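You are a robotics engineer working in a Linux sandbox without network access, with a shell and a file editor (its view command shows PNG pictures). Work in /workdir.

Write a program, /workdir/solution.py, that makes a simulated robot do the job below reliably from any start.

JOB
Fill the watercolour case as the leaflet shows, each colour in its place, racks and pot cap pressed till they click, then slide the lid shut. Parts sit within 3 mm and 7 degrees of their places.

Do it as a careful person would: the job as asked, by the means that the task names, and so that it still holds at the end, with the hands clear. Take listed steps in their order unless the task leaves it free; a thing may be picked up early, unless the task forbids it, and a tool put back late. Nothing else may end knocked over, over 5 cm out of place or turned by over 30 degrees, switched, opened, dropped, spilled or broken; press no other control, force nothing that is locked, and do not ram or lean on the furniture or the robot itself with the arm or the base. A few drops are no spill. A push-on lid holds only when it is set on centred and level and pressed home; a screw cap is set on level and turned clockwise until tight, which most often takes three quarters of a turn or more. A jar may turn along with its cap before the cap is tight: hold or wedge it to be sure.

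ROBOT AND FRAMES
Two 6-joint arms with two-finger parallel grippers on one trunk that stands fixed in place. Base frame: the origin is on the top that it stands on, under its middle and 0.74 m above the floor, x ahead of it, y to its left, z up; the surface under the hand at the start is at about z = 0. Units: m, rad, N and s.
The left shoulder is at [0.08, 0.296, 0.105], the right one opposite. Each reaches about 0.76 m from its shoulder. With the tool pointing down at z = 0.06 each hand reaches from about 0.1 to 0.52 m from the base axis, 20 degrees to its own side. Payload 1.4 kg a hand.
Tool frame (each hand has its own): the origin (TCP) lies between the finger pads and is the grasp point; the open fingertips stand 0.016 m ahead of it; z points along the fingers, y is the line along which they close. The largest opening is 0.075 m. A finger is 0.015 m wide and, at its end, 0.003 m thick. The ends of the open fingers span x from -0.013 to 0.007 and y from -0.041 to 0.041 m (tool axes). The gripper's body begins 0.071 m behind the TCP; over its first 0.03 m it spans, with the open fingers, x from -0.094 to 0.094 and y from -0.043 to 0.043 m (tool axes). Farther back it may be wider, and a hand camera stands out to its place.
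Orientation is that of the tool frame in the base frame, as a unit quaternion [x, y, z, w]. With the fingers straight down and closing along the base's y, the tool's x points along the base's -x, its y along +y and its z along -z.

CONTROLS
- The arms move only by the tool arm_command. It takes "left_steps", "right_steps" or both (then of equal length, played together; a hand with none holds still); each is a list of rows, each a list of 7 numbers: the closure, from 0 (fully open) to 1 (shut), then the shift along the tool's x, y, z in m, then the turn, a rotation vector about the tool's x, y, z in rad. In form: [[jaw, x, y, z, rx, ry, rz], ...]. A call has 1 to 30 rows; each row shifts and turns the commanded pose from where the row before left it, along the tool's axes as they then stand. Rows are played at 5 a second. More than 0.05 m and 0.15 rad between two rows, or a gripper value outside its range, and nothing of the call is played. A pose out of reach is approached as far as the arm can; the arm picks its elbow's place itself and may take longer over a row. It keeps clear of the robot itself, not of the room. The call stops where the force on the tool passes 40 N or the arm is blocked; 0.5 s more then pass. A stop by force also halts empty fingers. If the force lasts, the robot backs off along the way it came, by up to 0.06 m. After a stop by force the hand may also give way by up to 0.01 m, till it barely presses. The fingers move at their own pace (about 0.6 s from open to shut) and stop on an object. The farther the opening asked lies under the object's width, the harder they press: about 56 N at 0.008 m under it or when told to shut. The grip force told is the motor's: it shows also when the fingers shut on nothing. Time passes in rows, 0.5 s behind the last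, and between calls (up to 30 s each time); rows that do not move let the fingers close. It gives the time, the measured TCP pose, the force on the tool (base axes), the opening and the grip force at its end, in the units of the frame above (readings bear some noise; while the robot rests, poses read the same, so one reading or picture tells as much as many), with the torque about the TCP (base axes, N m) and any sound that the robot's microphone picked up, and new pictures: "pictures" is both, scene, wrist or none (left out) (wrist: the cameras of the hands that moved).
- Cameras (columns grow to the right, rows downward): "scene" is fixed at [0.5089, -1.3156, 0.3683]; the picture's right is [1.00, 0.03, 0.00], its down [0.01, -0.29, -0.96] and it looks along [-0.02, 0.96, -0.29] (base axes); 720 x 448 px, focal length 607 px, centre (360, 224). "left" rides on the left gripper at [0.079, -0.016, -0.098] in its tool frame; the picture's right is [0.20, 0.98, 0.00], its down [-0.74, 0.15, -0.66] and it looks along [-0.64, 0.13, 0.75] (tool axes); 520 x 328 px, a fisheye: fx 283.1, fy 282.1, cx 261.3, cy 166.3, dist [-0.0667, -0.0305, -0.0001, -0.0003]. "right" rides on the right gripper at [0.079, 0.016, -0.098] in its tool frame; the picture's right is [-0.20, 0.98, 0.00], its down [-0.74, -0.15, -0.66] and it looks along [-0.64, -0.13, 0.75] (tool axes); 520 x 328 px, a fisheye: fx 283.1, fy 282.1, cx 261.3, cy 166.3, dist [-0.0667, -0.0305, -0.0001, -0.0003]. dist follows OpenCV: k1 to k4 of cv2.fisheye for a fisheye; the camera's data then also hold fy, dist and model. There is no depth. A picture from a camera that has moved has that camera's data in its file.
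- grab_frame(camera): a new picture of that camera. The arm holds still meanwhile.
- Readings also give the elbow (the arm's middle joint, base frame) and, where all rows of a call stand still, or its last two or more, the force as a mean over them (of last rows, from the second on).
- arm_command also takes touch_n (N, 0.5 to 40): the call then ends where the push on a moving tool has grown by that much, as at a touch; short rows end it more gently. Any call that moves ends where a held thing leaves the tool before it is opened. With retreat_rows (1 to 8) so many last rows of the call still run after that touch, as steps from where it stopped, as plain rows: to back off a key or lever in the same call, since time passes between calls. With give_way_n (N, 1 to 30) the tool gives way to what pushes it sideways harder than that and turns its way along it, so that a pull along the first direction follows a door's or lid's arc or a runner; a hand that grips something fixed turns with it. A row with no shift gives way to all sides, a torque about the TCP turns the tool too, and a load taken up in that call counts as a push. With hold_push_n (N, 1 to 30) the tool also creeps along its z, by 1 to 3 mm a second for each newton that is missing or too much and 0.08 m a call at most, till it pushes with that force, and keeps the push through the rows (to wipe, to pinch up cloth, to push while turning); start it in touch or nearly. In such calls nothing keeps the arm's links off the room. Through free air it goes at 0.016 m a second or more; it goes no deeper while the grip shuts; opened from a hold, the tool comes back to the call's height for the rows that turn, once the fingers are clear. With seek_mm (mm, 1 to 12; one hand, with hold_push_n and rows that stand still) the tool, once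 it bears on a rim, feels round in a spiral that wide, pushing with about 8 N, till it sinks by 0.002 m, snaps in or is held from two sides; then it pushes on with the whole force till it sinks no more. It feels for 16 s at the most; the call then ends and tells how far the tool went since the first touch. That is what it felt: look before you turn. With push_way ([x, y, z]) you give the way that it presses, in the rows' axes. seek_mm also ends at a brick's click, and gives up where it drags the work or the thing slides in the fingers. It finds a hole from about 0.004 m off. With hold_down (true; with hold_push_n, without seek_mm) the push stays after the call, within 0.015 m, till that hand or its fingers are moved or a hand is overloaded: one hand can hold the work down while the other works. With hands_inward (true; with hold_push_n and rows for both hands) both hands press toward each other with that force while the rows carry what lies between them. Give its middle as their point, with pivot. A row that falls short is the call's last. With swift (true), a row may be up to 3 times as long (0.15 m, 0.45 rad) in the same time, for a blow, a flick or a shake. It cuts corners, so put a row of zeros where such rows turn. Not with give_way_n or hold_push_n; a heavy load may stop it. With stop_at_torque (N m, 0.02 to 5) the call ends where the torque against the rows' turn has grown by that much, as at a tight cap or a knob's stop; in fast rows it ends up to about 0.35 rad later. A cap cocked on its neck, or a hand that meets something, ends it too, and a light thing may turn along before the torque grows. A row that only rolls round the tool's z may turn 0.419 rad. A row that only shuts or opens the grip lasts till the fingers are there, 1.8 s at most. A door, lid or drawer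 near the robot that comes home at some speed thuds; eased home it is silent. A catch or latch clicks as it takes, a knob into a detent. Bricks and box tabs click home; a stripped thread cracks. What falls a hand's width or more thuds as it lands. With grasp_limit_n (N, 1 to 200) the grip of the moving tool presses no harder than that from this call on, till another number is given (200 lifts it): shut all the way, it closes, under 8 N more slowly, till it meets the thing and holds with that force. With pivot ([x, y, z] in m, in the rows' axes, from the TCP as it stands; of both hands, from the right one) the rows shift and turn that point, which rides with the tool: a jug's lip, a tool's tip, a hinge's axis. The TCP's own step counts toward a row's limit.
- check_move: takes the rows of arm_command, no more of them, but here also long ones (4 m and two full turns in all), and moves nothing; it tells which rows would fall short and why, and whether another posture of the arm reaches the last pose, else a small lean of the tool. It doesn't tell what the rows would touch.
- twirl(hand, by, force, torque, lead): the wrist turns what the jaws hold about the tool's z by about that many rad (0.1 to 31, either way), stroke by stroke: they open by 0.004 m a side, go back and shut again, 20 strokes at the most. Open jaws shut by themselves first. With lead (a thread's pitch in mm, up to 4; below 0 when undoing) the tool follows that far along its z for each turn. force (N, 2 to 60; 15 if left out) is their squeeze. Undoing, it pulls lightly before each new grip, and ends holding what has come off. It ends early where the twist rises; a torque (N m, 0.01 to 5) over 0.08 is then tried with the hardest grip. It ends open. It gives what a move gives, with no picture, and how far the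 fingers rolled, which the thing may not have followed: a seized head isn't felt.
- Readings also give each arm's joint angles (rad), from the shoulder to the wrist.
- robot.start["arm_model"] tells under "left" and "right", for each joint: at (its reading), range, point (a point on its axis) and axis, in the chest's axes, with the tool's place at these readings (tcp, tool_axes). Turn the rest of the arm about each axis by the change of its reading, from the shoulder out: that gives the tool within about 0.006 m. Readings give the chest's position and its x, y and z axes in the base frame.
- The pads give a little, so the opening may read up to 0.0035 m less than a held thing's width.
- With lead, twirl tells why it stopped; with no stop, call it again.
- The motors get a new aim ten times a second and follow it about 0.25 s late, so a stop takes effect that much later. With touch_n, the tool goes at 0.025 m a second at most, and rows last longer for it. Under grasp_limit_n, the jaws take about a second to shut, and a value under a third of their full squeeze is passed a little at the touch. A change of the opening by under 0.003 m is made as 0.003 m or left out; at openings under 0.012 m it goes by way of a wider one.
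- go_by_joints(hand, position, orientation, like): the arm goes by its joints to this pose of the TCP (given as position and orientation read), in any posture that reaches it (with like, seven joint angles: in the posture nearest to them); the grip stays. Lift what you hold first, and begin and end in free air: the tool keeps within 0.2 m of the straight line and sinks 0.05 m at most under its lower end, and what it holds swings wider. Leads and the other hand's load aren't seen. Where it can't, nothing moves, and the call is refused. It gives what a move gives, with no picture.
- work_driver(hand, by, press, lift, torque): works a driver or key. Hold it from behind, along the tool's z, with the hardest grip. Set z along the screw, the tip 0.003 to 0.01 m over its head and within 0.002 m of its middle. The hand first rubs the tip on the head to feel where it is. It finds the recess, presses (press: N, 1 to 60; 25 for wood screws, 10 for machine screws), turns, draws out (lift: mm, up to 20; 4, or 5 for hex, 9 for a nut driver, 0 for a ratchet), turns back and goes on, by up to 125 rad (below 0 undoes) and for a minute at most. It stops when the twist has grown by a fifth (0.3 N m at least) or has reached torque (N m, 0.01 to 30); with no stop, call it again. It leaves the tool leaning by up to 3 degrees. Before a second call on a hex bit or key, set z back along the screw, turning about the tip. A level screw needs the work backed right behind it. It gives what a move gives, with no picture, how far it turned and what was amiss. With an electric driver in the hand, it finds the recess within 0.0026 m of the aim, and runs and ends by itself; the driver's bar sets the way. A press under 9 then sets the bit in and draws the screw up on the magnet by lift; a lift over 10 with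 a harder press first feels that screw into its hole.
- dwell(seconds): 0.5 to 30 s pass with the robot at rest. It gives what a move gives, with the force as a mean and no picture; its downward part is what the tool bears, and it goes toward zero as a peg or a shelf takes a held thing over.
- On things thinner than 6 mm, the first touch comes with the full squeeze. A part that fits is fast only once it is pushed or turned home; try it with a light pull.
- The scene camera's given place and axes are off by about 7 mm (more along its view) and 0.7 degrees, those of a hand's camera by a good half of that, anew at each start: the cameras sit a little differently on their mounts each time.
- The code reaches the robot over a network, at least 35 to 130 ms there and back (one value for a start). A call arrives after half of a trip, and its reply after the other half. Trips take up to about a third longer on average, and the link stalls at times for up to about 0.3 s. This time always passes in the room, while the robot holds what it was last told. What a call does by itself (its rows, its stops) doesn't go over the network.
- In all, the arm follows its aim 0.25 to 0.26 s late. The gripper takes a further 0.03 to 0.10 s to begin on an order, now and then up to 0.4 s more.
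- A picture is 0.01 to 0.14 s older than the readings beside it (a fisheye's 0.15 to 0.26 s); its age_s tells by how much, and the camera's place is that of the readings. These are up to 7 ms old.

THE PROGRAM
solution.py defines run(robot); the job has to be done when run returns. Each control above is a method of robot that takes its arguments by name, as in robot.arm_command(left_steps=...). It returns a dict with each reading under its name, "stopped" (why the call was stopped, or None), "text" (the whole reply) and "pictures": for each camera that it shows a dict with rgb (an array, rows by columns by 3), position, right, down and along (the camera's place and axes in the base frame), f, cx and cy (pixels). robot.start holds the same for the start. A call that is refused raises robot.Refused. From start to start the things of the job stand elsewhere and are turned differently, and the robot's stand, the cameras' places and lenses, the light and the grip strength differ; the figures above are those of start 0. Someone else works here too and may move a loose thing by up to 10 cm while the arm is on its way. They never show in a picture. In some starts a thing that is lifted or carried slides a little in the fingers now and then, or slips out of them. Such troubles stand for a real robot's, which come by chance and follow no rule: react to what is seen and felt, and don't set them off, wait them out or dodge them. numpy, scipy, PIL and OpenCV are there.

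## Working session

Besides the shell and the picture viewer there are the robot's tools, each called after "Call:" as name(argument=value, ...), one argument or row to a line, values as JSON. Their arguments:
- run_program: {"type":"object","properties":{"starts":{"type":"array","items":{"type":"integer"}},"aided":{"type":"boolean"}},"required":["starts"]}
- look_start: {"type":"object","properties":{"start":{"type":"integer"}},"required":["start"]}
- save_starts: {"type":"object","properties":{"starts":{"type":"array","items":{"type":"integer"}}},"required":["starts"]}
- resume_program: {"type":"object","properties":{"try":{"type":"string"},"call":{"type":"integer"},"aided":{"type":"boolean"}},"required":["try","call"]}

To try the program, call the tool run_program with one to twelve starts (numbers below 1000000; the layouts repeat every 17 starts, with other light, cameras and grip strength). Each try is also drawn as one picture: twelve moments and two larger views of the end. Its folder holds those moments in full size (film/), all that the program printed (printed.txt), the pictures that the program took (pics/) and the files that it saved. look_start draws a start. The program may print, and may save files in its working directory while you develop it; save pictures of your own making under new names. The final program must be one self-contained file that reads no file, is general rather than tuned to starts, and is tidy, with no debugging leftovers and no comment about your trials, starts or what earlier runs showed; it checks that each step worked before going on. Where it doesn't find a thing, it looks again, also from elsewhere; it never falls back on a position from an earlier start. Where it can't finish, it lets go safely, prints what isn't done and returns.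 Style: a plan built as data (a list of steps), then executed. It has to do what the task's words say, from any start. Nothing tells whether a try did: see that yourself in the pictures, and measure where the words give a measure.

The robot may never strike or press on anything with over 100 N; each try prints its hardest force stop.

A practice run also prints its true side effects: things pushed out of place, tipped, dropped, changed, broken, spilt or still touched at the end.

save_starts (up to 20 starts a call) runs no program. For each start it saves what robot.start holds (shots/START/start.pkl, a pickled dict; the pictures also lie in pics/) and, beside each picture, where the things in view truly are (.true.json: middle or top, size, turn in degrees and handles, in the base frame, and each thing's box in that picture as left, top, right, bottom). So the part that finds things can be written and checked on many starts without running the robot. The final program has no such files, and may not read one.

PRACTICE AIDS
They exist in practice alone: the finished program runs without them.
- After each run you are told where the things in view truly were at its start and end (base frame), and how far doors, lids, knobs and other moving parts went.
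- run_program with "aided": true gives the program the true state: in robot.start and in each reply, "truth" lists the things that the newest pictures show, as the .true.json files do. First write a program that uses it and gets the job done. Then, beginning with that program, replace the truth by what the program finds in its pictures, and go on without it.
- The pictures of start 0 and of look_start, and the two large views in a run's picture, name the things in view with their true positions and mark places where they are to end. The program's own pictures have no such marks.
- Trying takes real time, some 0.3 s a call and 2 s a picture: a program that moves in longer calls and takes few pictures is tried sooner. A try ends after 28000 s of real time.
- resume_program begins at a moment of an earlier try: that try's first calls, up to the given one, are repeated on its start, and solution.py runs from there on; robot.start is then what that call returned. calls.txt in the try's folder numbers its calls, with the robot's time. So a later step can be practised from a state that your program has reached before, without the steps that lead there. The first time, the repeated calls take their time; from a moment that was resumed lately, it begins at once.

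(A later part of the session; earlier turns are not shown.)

View /workdir/pics/a.png

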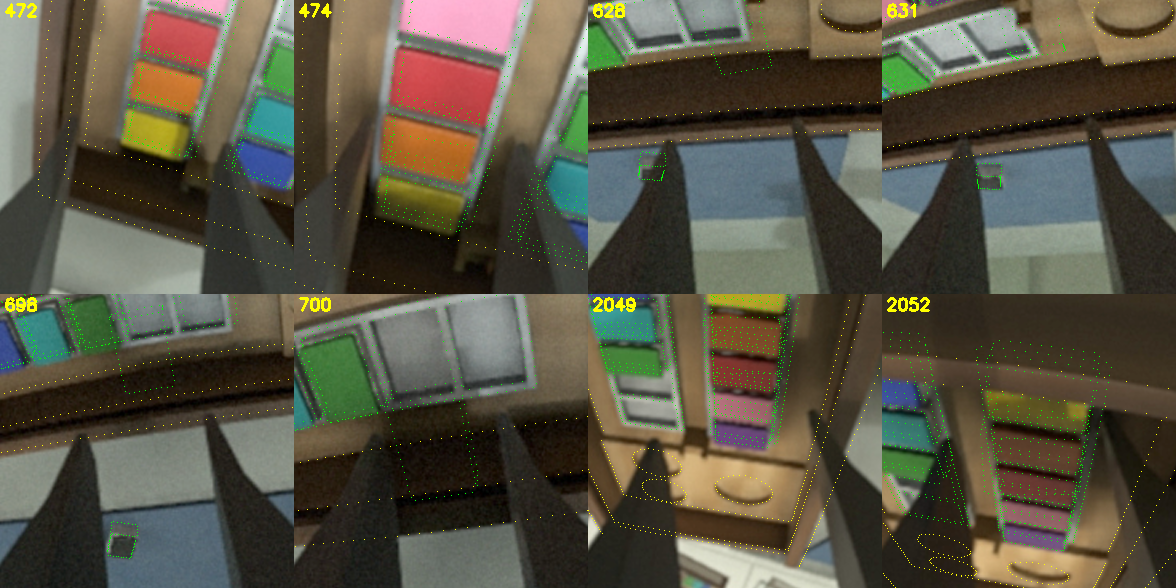

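```bash
cd /workdir && wc -l src/*.py && cat src/f_parts.py src/i_find.py
```

```text
   256 src/a_geometry.py
   437 src/b_vision.py
   144 src/c_scene.py
   251 src/d_arm.py
    83 src/e_calibration.py
   195 src/f_parts.py
   222 src/g_room.py
   113 src/h_survey.py
   137 src/i_find.py
   215 src/j_grasps.py
   173 src/j_slides.py
   503 src/k_handler.py
   437 src/l_worker.py
    52 src/m_plan.py
  3218 total


# ---------------------------------------------------------------- the parts and how to find them

# Tones on a scale on which the table has TABLE_TONE.
TABLE_TONE = 12
PAINTS = {"yellow": (17.3, 16, 8.1), "orange": (17.1, 12.1, 7.2), "red": (14.7, 8.2, 8.4), "pink": (17.1, 13, 15),
          "purple": (11.5, 8.9, 13.2), "blue": (8, 9.8, 15.4), "teal": (7.8, 13.8, 14.5), "green": (8.6, 13.1, 8.3),
          "brown": (11.4, 9.4, 8.1), "black": (8.6, 8.5, 8.5)}
TOP_TONES = {"pan": (15.5, 15.3, 15.5), "rack": (13.9, 13.8, 14.1), "well": (13.2, 13.1, 13.2), "pot": (11.9, 12, 12.3),
             "cap": (7.5, 9.6, 13.8), "brush": (13, 8.3, 8.5)}


def unlike(tone, colour):
    """The squared distance of a tone from a colour, in units of what shade, which deepens it, and glare do to it."""
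    seen, wanted = np.log(tone), np.log(colour)
    light = seen.mean(-1) - wanted.mean()
    hue = wanted - wanted.mean()
    off = seen - wanted - light[..., None]
    deeper = off @ unit(hue)
    return (((light + 0.05) / np.where(light < -0.05, 0.2, 0.14)) ** 2 + (norm(off) ** 2 - deeper ** 2) / 0.03 ** 2
            + ((deeper + 0.6 * norm(hue) * light) / (0.025 + 0.2 * norm(hue))) ** 2)


def match_paints(parts):
    """All different paints for the loose pans whose paint was seen, and how unlike these are in all."""
    pans = [part for part in parts if part.paints and part.seat is None]
    names = [name for name in PAINTS if not any(part.colour == name for part in parts if part.seat is not None)]
    costs = np.reshape([np.minimum(unlike(pan.paints, PAINTS[name]), 60).mean() for pan in pans for name in names], (len(pans), len(names)))
    rows, columns = linear_sum_assignment(costs)
    return {pans[row]: names[column] for row, column in zip(rows, columns)}, costs[rows, columns].sum()


def upright(x, y, z):
    return (-x, -y, 0), (x, y, z)


def bars(x, y, low, high, rungs):
    """The corners of each bar of a level, ladder-like frame given in mm."""
    ends = [((-x, side), (x, side)) for side in (y, -y)] + [((rung, -y), (rung, y)) for rung in np.linspace(-x, x, rungs)]
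    return [MM * box_corners((*np.subtract(a, 1.5), low), (*np.add(b, 1.5), high)) for a, b in ends]


class Kind:
    """A sort of part: its wire, its boxes in mm, the turns that leave it the same and the ways it can lie."""

    def __init__(self, name, count, wire, boxes, symmetry, turns=(), patch=None, propped=0, weight=0.0, outline=None, warmth=0, mouth=None):
        self.name, self.count, self.wire, self.boxes, self.symmetry = name, count, wire, boxes, symmetry
        self.patch = patch          # where its paint shows, in mm: half length, half width, height
        self.propped = propped      # how high over the board it is laid out
        self.weight = weight        # in N, where it matters
        self.outline, self.warmth = outline, warmth     # a large thing's wire against the table, and the sign of its colour
        self.mouth = mouth          # the inner radius of a hollow part's open end, in mm
        self.round = len(symmetry) > 2 and symmetry[1, 2, 2] == 1
        low, high = MM * np.array(boxes[0])
        self.middle, self.half = (low + high) / 2, (high - low) / 2
        self.overturn = pose(self.middle) @ OVER @ pose(-self.middle)
        self.corners = MM * np.vstack([box_corners(*box) for box in boxes])
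        self.surface = np.c_[(*combinations(*(np.linspace(a, b, np.clip(int((b - a) / 0.001), 2, 45)) for a, b in zip(low, high))),)]
        self.surface = self.surface[box_distance(self.surface, low, high) > -1e-6]
        if self.round:
            self.surface = self.surface[norm(self.surface[:, :2]) <= high[0]]
        self.rim = np.vstack([ring(high[0] / MM, z, ANY) if self.round else loop(rectangle(*high[:2] / MM, z), ANY, 5)
                              for z in (low[2] / MM, high[2] / MM)])[:, :3]
        self.rests = [shift(z=-apply(turn @ pose(-self.middle), self.corners)[:, 2].min()) @ turn @ pose(-self.middle)
                      for turn in (np.eye(4), *turns)]
        radius = self.half.min()
        centres = combinations(*(np.linspace(a + radius, b - radius, 1 + int(np.ceil((b - a - 2 * radius) / 0.03 - 1e-6)))
                                 for a, b in zip(low, high)))
        self.balls = np.c_[(*centres, np.full(len(centres[0]), radius))]

    def upper_wire(self, eye, up=UP):
        """The wire without the low edges of a tall part, which a seat may hide."""
        wire = self.wire(eye, up)
        return wire[wire[:, 2] > self.middle[2] + 0.002] if self.half[2] > 0.006 and up[2] > 0.7 else wire


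HALF_TURN, ALL_ROUND = np.array([0, np.pi]), np.arange(24) * 15 * DEG
ON_SIDE, ON_END, OVER = rot_y(np.pi / 2), rot_x(np.pi / 2), rot_y(np.pi)
PAN_KIND = Kind("pan", 10, pan_wire, [upright(10, 15, 14)], rot_z(HALF_TURN), (ON_SIDE, ON_END, OVER), (6, 10, 13))
RACK_KIND = Kind("rack", 2, rack_wire, [upright(*RACK)], rot_z(HALF_TURN))
WELL_KIND = Kind("well", 2, well_wire, [upright(16, 16, 17)], rot_z(ALL_ROUND), (ON_SIDE,), mouth=WELL_MOUTH)
POT_KIND = Kind("pot", 1, pot_wire, [upright(19, 19, 24)], rot_z(ALL_ROUND), (ON_SIDE,))
CAP_KIND = Kind("cap", 1, cap_wire, [upright(21.2, 21.2, 9)], rot_z(ALL_ROUND), (ON_SIDE,), (11, 11, 9), mouth=19.3)
BRUSH_KIND = Kind("brush", 1, brush_wire, [((-80, -4.5, -4.5), (80, 4.5, 4.5))], rot_x(ALL_ROUND), (), (35, 1, 3), 7.5)
LID_KIND = Kind("lid", 1, lid_wire, [upright(*LID), upright(*HANDLE)], rot_z(HALF_TURN), propped=7, weight=1.8)
CASE_KIND = Kind("case", 1, case_wire, [upright(CASE_LENGTH, CASE_WIDTH, CASE_HEIGHT)], rot_z([0]), outline=case_outline, warmth=1)
BOARD_KIND = Kind("board", 2, board_wire, [upright(*BOARD_SIZE, BOARD_HEIGHT)], rot_z([0]), outline=board_outline, warmth=-1)
LARGE_KINDS, CLICKING_KINDS = (LID_KIND, CASE_KIND, BOARD_KIND), (RACK_KIND, CAP_KIND)
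HOLDERS = {PAN_KIND: RACK_KIND, CAP_KIND: POT_KIND}
WHITE_BARS = {RACK_KIND: bars(RACK[0] - 1.5, RACK[1] - 1.5, CELL_FLOOR, RACK[2], 6), LID_KIND: bars(*LID_BAND, 0, LID[2], 2)}
LOOK_ALIKES = ((LID_KIND,), (RACK_KIND,), (BRUSH_KIND,), (CAP_KIND,), (WELL_KIND, POT_KIND), (PAN_KIND,))


@dataclass(eq=False)
class Part:
    kind: Kind
    T: np.ndarray
    score: float = 0.0
    tone: np.ndarray = None     # of its upper face, when it was found
    paints: list = field(default_factory=list)      # the tones that a pan's paint was seen in
    colour: str = None          # of that paint
    seat: np.ndarray = None     # its pose in the case, once it is there
    drags: int = 0              # how often it has been dragged

    @property
    def middle(self):
        return apply(self.T, self.kind.middle)

    def seated_wire(self, eye):
        """Its upper edges in the case's frame, as far as an eye sees them over the walls."""
        wire = self.kind.upper_wire(apply(inv(self.seat), eye))
        wire = np.c_[apply(self.seat, wire[:, :3]), wire[:, 3:6] @ self.seat[:3, :3].T, wire[:, 6]]
        return wire[~behind(wire[:, :3], eye, CASE_WALLS[:4])]

    def covers(self, other, margin=0.0):
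        """Whether the middle of another thing lies within this one's outline."""
        return box_distance(apply(inv(self.T), other.middle)[:2], -self.kind.half[:2], self.kind.half[:2]) < margin

    def among(self, parts, by_count=True):
        """Whether this part, as it was seen before, is one of these: by its place, its paint, or since all of its kind are there."""
        alike = [other for other in parts if other.kind is self.kind]
        return by_count and len(alike) == self.kind.count or any(
            norm(other.middle - self.middle) < 0.03 or self.colour and other.colour == self.colour for other in alike)

    def overlaps(self, other):
        if abs(self.middle[2] - other.middle[2]) > sum(np.abs(part.T[2, :3]) @ part.kind.half for part in (self, other)) / 2:
            return False
        axes = 2 if other.seat is None else 3      # a part may lean on a seated one
        return any(box_distance(apply(inv(a.T), b.middle) - a.kind.middle, -a.kind.half, a.kind.half) < 0.9 * b.kind.half[:axes].min()
                   for a, b in ((self, other), (other, self)))


def paint_at(view, kind, T):
    """The tone of a part's paint if it lies at T, or None where that doesn't show."""
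    if kind.patch is None:
        return None
    if kind is not BRUSH_KIND and apply(inv(T), view.eye)[2] < MM * kind.patch[2] + 0.2 * norm(view.eye - T[:3, 3]):
        return None
    x, y = combinations(np.linspace(-1, 1, 5), np.linspace(-1, 1, 5))
    pixels = view.project(apply(T, MM * np.c_[x, y, 1 + 0 * x] * kind.patch))
    shown = view.sees(pixels)
    return np.median(sample(view.tone, pixels[shown]), 0) if shown.sum() > 5 else None


def summits(plan, least):
    """The row and column of each local maximum that is high enough, the highest first."""
    rows, columns = np.nonzero((plan == cv2.dilate(plan, np.ones((9, 9)))) & (plan > least))
    return sorted(zip(rows, columns), key=lambda spot: -plan[spot])


class Mosaic:
    """Several views merged into a plan of the edges, and of what is blue, at a height over the ground."""
    STEP, WAYS = 0.0015, 12

    def __init__(self, views, ground, low, high, height):
        x, y = np.meshgrid(*(np.arange(a, b, self.STEP) for a, b in zip(low, high)))
        self.points = np.dstack([x, y, ground(np.dstack([x, y, 0 * x]), 0.01) + height])
        edges, (self.seen, self.blue) = np.zeros(x.shape + (2,), np.float32), np.zeros((2, *x.shape), np.float32)
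        for view in views:
            rows, columns = np.nonzero(worth(view, self.points[::8, ::8]) > 0.01)
            if len(rows) == 0:
                continue
            window = tuple(slice(max(0, 8 * i.min() - 8), 8 * i.max() + 8) for i in (rows, columns))
            weight = cv2.erode(np.float32(worth(view, self.points[window])), np.ones((3, 3)))
            plan = sample(view.tone, view.project(self.points[window]))
            gx, gy = (cv2.Sobel(plan, cv2.CV_32F, *order, scale=1 / 8) for order in ((1, 0), (0, 1)))
            tensor = np.dstack([(gx * gx - gy * gy).mean(2), 2 * (gx * gy).mean(2), (gx * gx + gy * gy).mean(2)])
            tensor = cv2.GaussianBlur(tensor, (0, 0), 0.9)
            edges[window] += tensor[..., :2] * (weight / (tensor[..., 2] + 0.16 ** 2))[..., None]
            self.seen[window] += weight
            self.blue[window] += weight * ramp(warmth(plan), -0.5, -0.8)
        edges /= self.seen[..., None] + 0.01
        angles = 2 * np.pi * np.arange(self.WAYS) / self.WAYS
        self.maps = [np.pad(edges @ np.float32([-np.cos(a), -np.sin(a)]), 100) for a in angles]

    def peaks(self, wire, period):
        """The level poses that best fit a wire seen from above, the best first."""
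        wire = wire[np.linspace(0, len(wire) - 1, min(len(wire), 56)).astype(int)]
        height, width = self.seen.shape
        best, turn = np.full((height, width), -1, np.float32), np.zeros((height, width))
        for yaw in np.arange(0, period + 1e-6, np.clip(0.003 / norm(wire[:, :2]).max(), 0.035, 0.17)):
            spots = np.round(apply(rot_z(yaw), wire[:, :3]) / self.STEP).astype(int) + 100
            ways = np.round((np.arctan2(wire[:, 4], wire[:, 3]) + yaw) * self.WAYS / np.pi).astype(int) % self.WAYS
            total = np.zeros((height, width), np.float32)
            for (u, v, _), way in zip(spots, ways):
                total += self.maps[way][v:v + height, u:u + width]
            turn[total > best] = yaw
            np.maximum(best, total, out=best)
        return [pose(self.points[spot]) @ rot_z(turn[spot]) for spot in summits(best / len(wire), 0.17)[:80]]

    def blue_spots(self):
        """The middles of wide blue things, the widest first."""
        share = cv2.GaussianBlur(self.blue / (self.seen + 0.01), (0, 0), 8)
        return [pose(self.points[spot]) for spot in summits(share, 0.35)[:4]]


# ---------------------------------------------------------------- finding the parts

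VIEW_NOISE = np.diag([0.001, 0.001, 0.0004, 0.004, 0.004, 0.01]) ** 2
PLAN_HEIGHTS = MM * np.array([11, 15.5, 22, 30])


def top_tone(view, kind, T):
    """The tone of the middle of a part's upper face, on the scale of the ground round it; None if hidden."""
    top = np.abs(T[2, :3]) > 0.7
    spots = np.c_[(*combinations(*([np.sign(T[2, k])] if top[k] else np.linspace(-0.55, 0.55, 5) for k in range(3))),)]
    middle = kind.middle - (0.02, 0, 0) * np.array(kind is BRUSH_KIND)
    face = view.project(apply(T, middle + spots * kind.half))
    ground = view.project(apply(T, middle) * (1, 1, 0) + ring(38, 0, ANY)[:, :3])
    face, ground = (sample(view.tone, pixels)[view.sees(pixels)] for pixels in (face, ground))
    return TABLE_TONE * np.median(face, 0) / np.median(ground.max(1)) if len(face) > 8 < len(ground) else None


def depth_noise(view, kind, T):
    """One picture tells a small part's distance only roughly."""
    ray = np.r_[unit(apply(T, kind.middle) - view.eye), 0, 0, 0]
    return np.outer(ray, ray) * (0.00003 / kind.half.max()) ** 2


def examine(kind, T, views, spread, wire=None, noise=VIEW_NOISE, **options):
    """A part as fitted near T in several views, scored by how well they bear it out."""
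    doubt, scores, weights, tones = np.diag(np.square(spread)), [], [], []
    for view in views:
        error = noise + depth_noise(view, kind, T) * (wire is not None)
        found = fit(view, wire or kind.wire, T, doubt + error, (9, 6, 4, 2.5), paint_at(view, kind, T), **options)
        share = found.count / len((wire or kind.wire)(apply(inv(T), view.eye), T[2, :3]))
        if share < 0.3:
            continue
        scores.append(found.score)
        weights.append(share ** 2 * (0.05 + worth(view, apply(T, kind.middle))))
        tones.append(top_tone(view, kind, found.T))
        if found.score > 0.3:
            T = nudge(T, doubt @ np.linalg.solve(doubt + error, between(T, found.T)))
            doubt = np.linalg.inv(np.linalg.inv(doubt) + np.linalg.solve(np.eye(6) + found.info @ error, found.info))
    tones = [tone for tone in tones if tone is not None]
    return Part(kind, T, np.dot(scores, weights) / (sum(weights) + 0.02), np.median(tones, 0) if tones else None)


def best_views(views, kind, T, count=3):
    corners = apply(T, np.vstack([kind.corners[:8], kind.middle]))
    worths = [worth(view, corners).mean() * view.sees(view.project(corners)).mean() ** 2 for view in views]
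    return [views[k] for k in np.argsort(worths)[::-1][:count] if worths[k] > 0.15 * max(worths)]


def resting_part(room, kind, T, views):
    """The part that lies at about the level pose T, flat or leaning on an edge."""
    guesses = [room.settled(kind, T, grow) for grow in (0.002, -0.002)]
    views, parts = best_views(views, kind, guesses[0]), []
    for guess in guesses[:1 + (norm(between(*guesses)[3:]) > 0.05)]:
        spread = (0.003, 0.003, 0.0003, 0.008, 0.008, min(0.1, 0.003 / kind.half.max()))
        if kind is LID_KIND or norm(between(T, guess)[3:]) > 0.03:
            spread = np.maximum(spread, (0, 0, 0.0015, 0.04, 0.04, 0))
        parts.append(examine(kind, guess, views, spread))
    return parts[-1] if parts[-1].score > parts[0].score + 0.04 else parts[0]


def merit(room, part):
    """A part's score, less for a wrong colour, as of a pan whose paint another one has."""
    if part.kind is LID_KIND:
        return part.score
    if part.tone is None:
        return part.score - 0.15
    strange = unlike(part.tone, TOP_TONES[part.kind.name])
    if part.kind is PAN_KIND and part.T[2, 2] > 0.7:
        part.paints = [part.tone]
        strange = match_paints(room.parts + [part])[1] - match_paints(room.parts)[1]
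    return part.score - 0.02 * max(0, strange - 4)


def candidates(room, views, kind, rest, plan_at):
    """Level poses at which a part may lie one way up, the likeliest first."""
    if kind is BRUSH_KIND:
        return [T @ rot_z(end) @ shift(-MM * (BRUSH_BUTT + BRUSH_NECK) / 2) @ rest
                for T in red_streaks(views, room.bench) for end in HALF_TURN]
    wire = kind.wire(apply(inv(rest), 9 * UP), rest[2, :3])
    wire = np.c_[apply(rest, wire[:, :3]), wire[:, 3:6] @ rest[:3, :3].T]
    plan = plan_at(PLAN_HEIGHTS[np.abs(PLAN_HEIGHTS - np.median(wire[:, 2]) - MM * kind.propped).argmin()])
    standing = abs(rest[2, 2]) > 0.9
    places = plan.blue_spots() if kind is CAP_KIND and standing else []
    places += plan.peaks(wire, 0 if kind.round and standing else np.pi)
    return [level(T) @ rot_z(end) @ rest for T in places for end in HALF_TURN[:2 - standing]]


def parts_in_case(room, kind, rest, views, plans, leaning):
    """The parts that may have fallen into the case and lie there about one way up, or lean far over from that."""
    leans = rot(apply(rot_z(np.arange(6) * np.pi / 3), np.array([0.6, 0, 0]))) if leaning else [np.eye(4)]
    guesses = []
    for floor, plan_at in plans.items() if views else ():
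        places = [T for T in candidates(room, views, kind, rest, plan_at) if room.case.covers(Part(kind, T)) and room.vacant(Part(kind, T))]
        for T in places[:2 if leaning else 5]:
            middle = apply(T, kind.middle)
            guesses += [pose(middle + floor * UP) @ lean @ pose(-middle) @ T for lean in leans]
    parts = [examine(kind, T, views, (0.003, 0.003, 0.004, 0.25, 0.25, 0.15), hidden=room.behind_walls) for T in guesses]
    return [part for part in parts for points in [apply(part.T, kind.surface)] if (points[:, 2] - room.support(points, 0.003)).min() < 0.006]


def find_parts(room, views, points, case_views=(), least=0.45):
    """Add to the room's parts those missing ones that the views show among the points, or in the case."""
    hulls = [apply(room.case.T, CASE_KIND.corners), apply(room.leaflet, MM * leaflet_corners())]
    views = [view.without(hulls) for view in views]

    def plans(views, ground, points):
        return cache(lambda height: Mosaic(views, ground, points[:, :2].min(0), points[:, :2].max(0), height))

    def belief(part):
        """A part's merit, less if it lies in an unlikely way or place, or where a close look has found none."""
        ups = np.abs(part.T[2, :3]) > 0.7
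        unlikely = 0 if part.T[2, 2] > 0.7 or part.kind is BRUSH_KIND else 0.08 if ups[0] or part.kind.round else 0.15
        if room.case.covers(part) and not any(other.kind is part.kind and other.seat is None for other in room.carried):
            unlikely += 0.2
        misses = sum(kind is part.kind and norm(place - part.middle) < 0.012 for kind, place in room.phantoms)
        return merit(room, part) - unlikely - 0.07 * min(misses, 2)

    plan_at = plans(views, room.ground, points)
    floors = {z: plans(case_views, lambda points, soft, z=z: z + 0 * points[..., 0], hulls[0]) for z in MM * np.array([FLOOR + 1, 21, 28, 36])}
    for kinds in LOOK_ALIKES:
        found = []
        for way_up, leaning in [(k, False) for k in range(len(kinds[0].rests))] + [(0, True)]:
            for kind in filter(room.missing, kinds):
                rest, outside, inside = kind.rests[way_up], views, case_views
                if kind is PAN_KIND and way_up:     # with its paint hidden it looks like any white corner
                    white = [apply(part.T, bar) for part in room.parts for bar in WHITE_BARS.get(part.kind, ())]
                    outside, inside = ([view.without(white) for view in some] for some in (views, case_views))
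                if not leaning:
                    places = [T for T in candidates(room, views, kind, rest, plan_at) if room.vacant(Part(kind, T))]
                    found += [resting_part(room, kind, T, outside) for T in places[:2 * room.missing(kind) + 8]]
                found += parts_in_case(room, kind, rest, inside, floors, leaning)
            for part in sorted(found, key=belief, reverse=True):
                if room.missing(part.kind) and belief(part) > (least if leaning else 0.56) and room.vacant(part):
                    room.parts.append(replace(part, score=belief(part)))
    room.name_paints()
```

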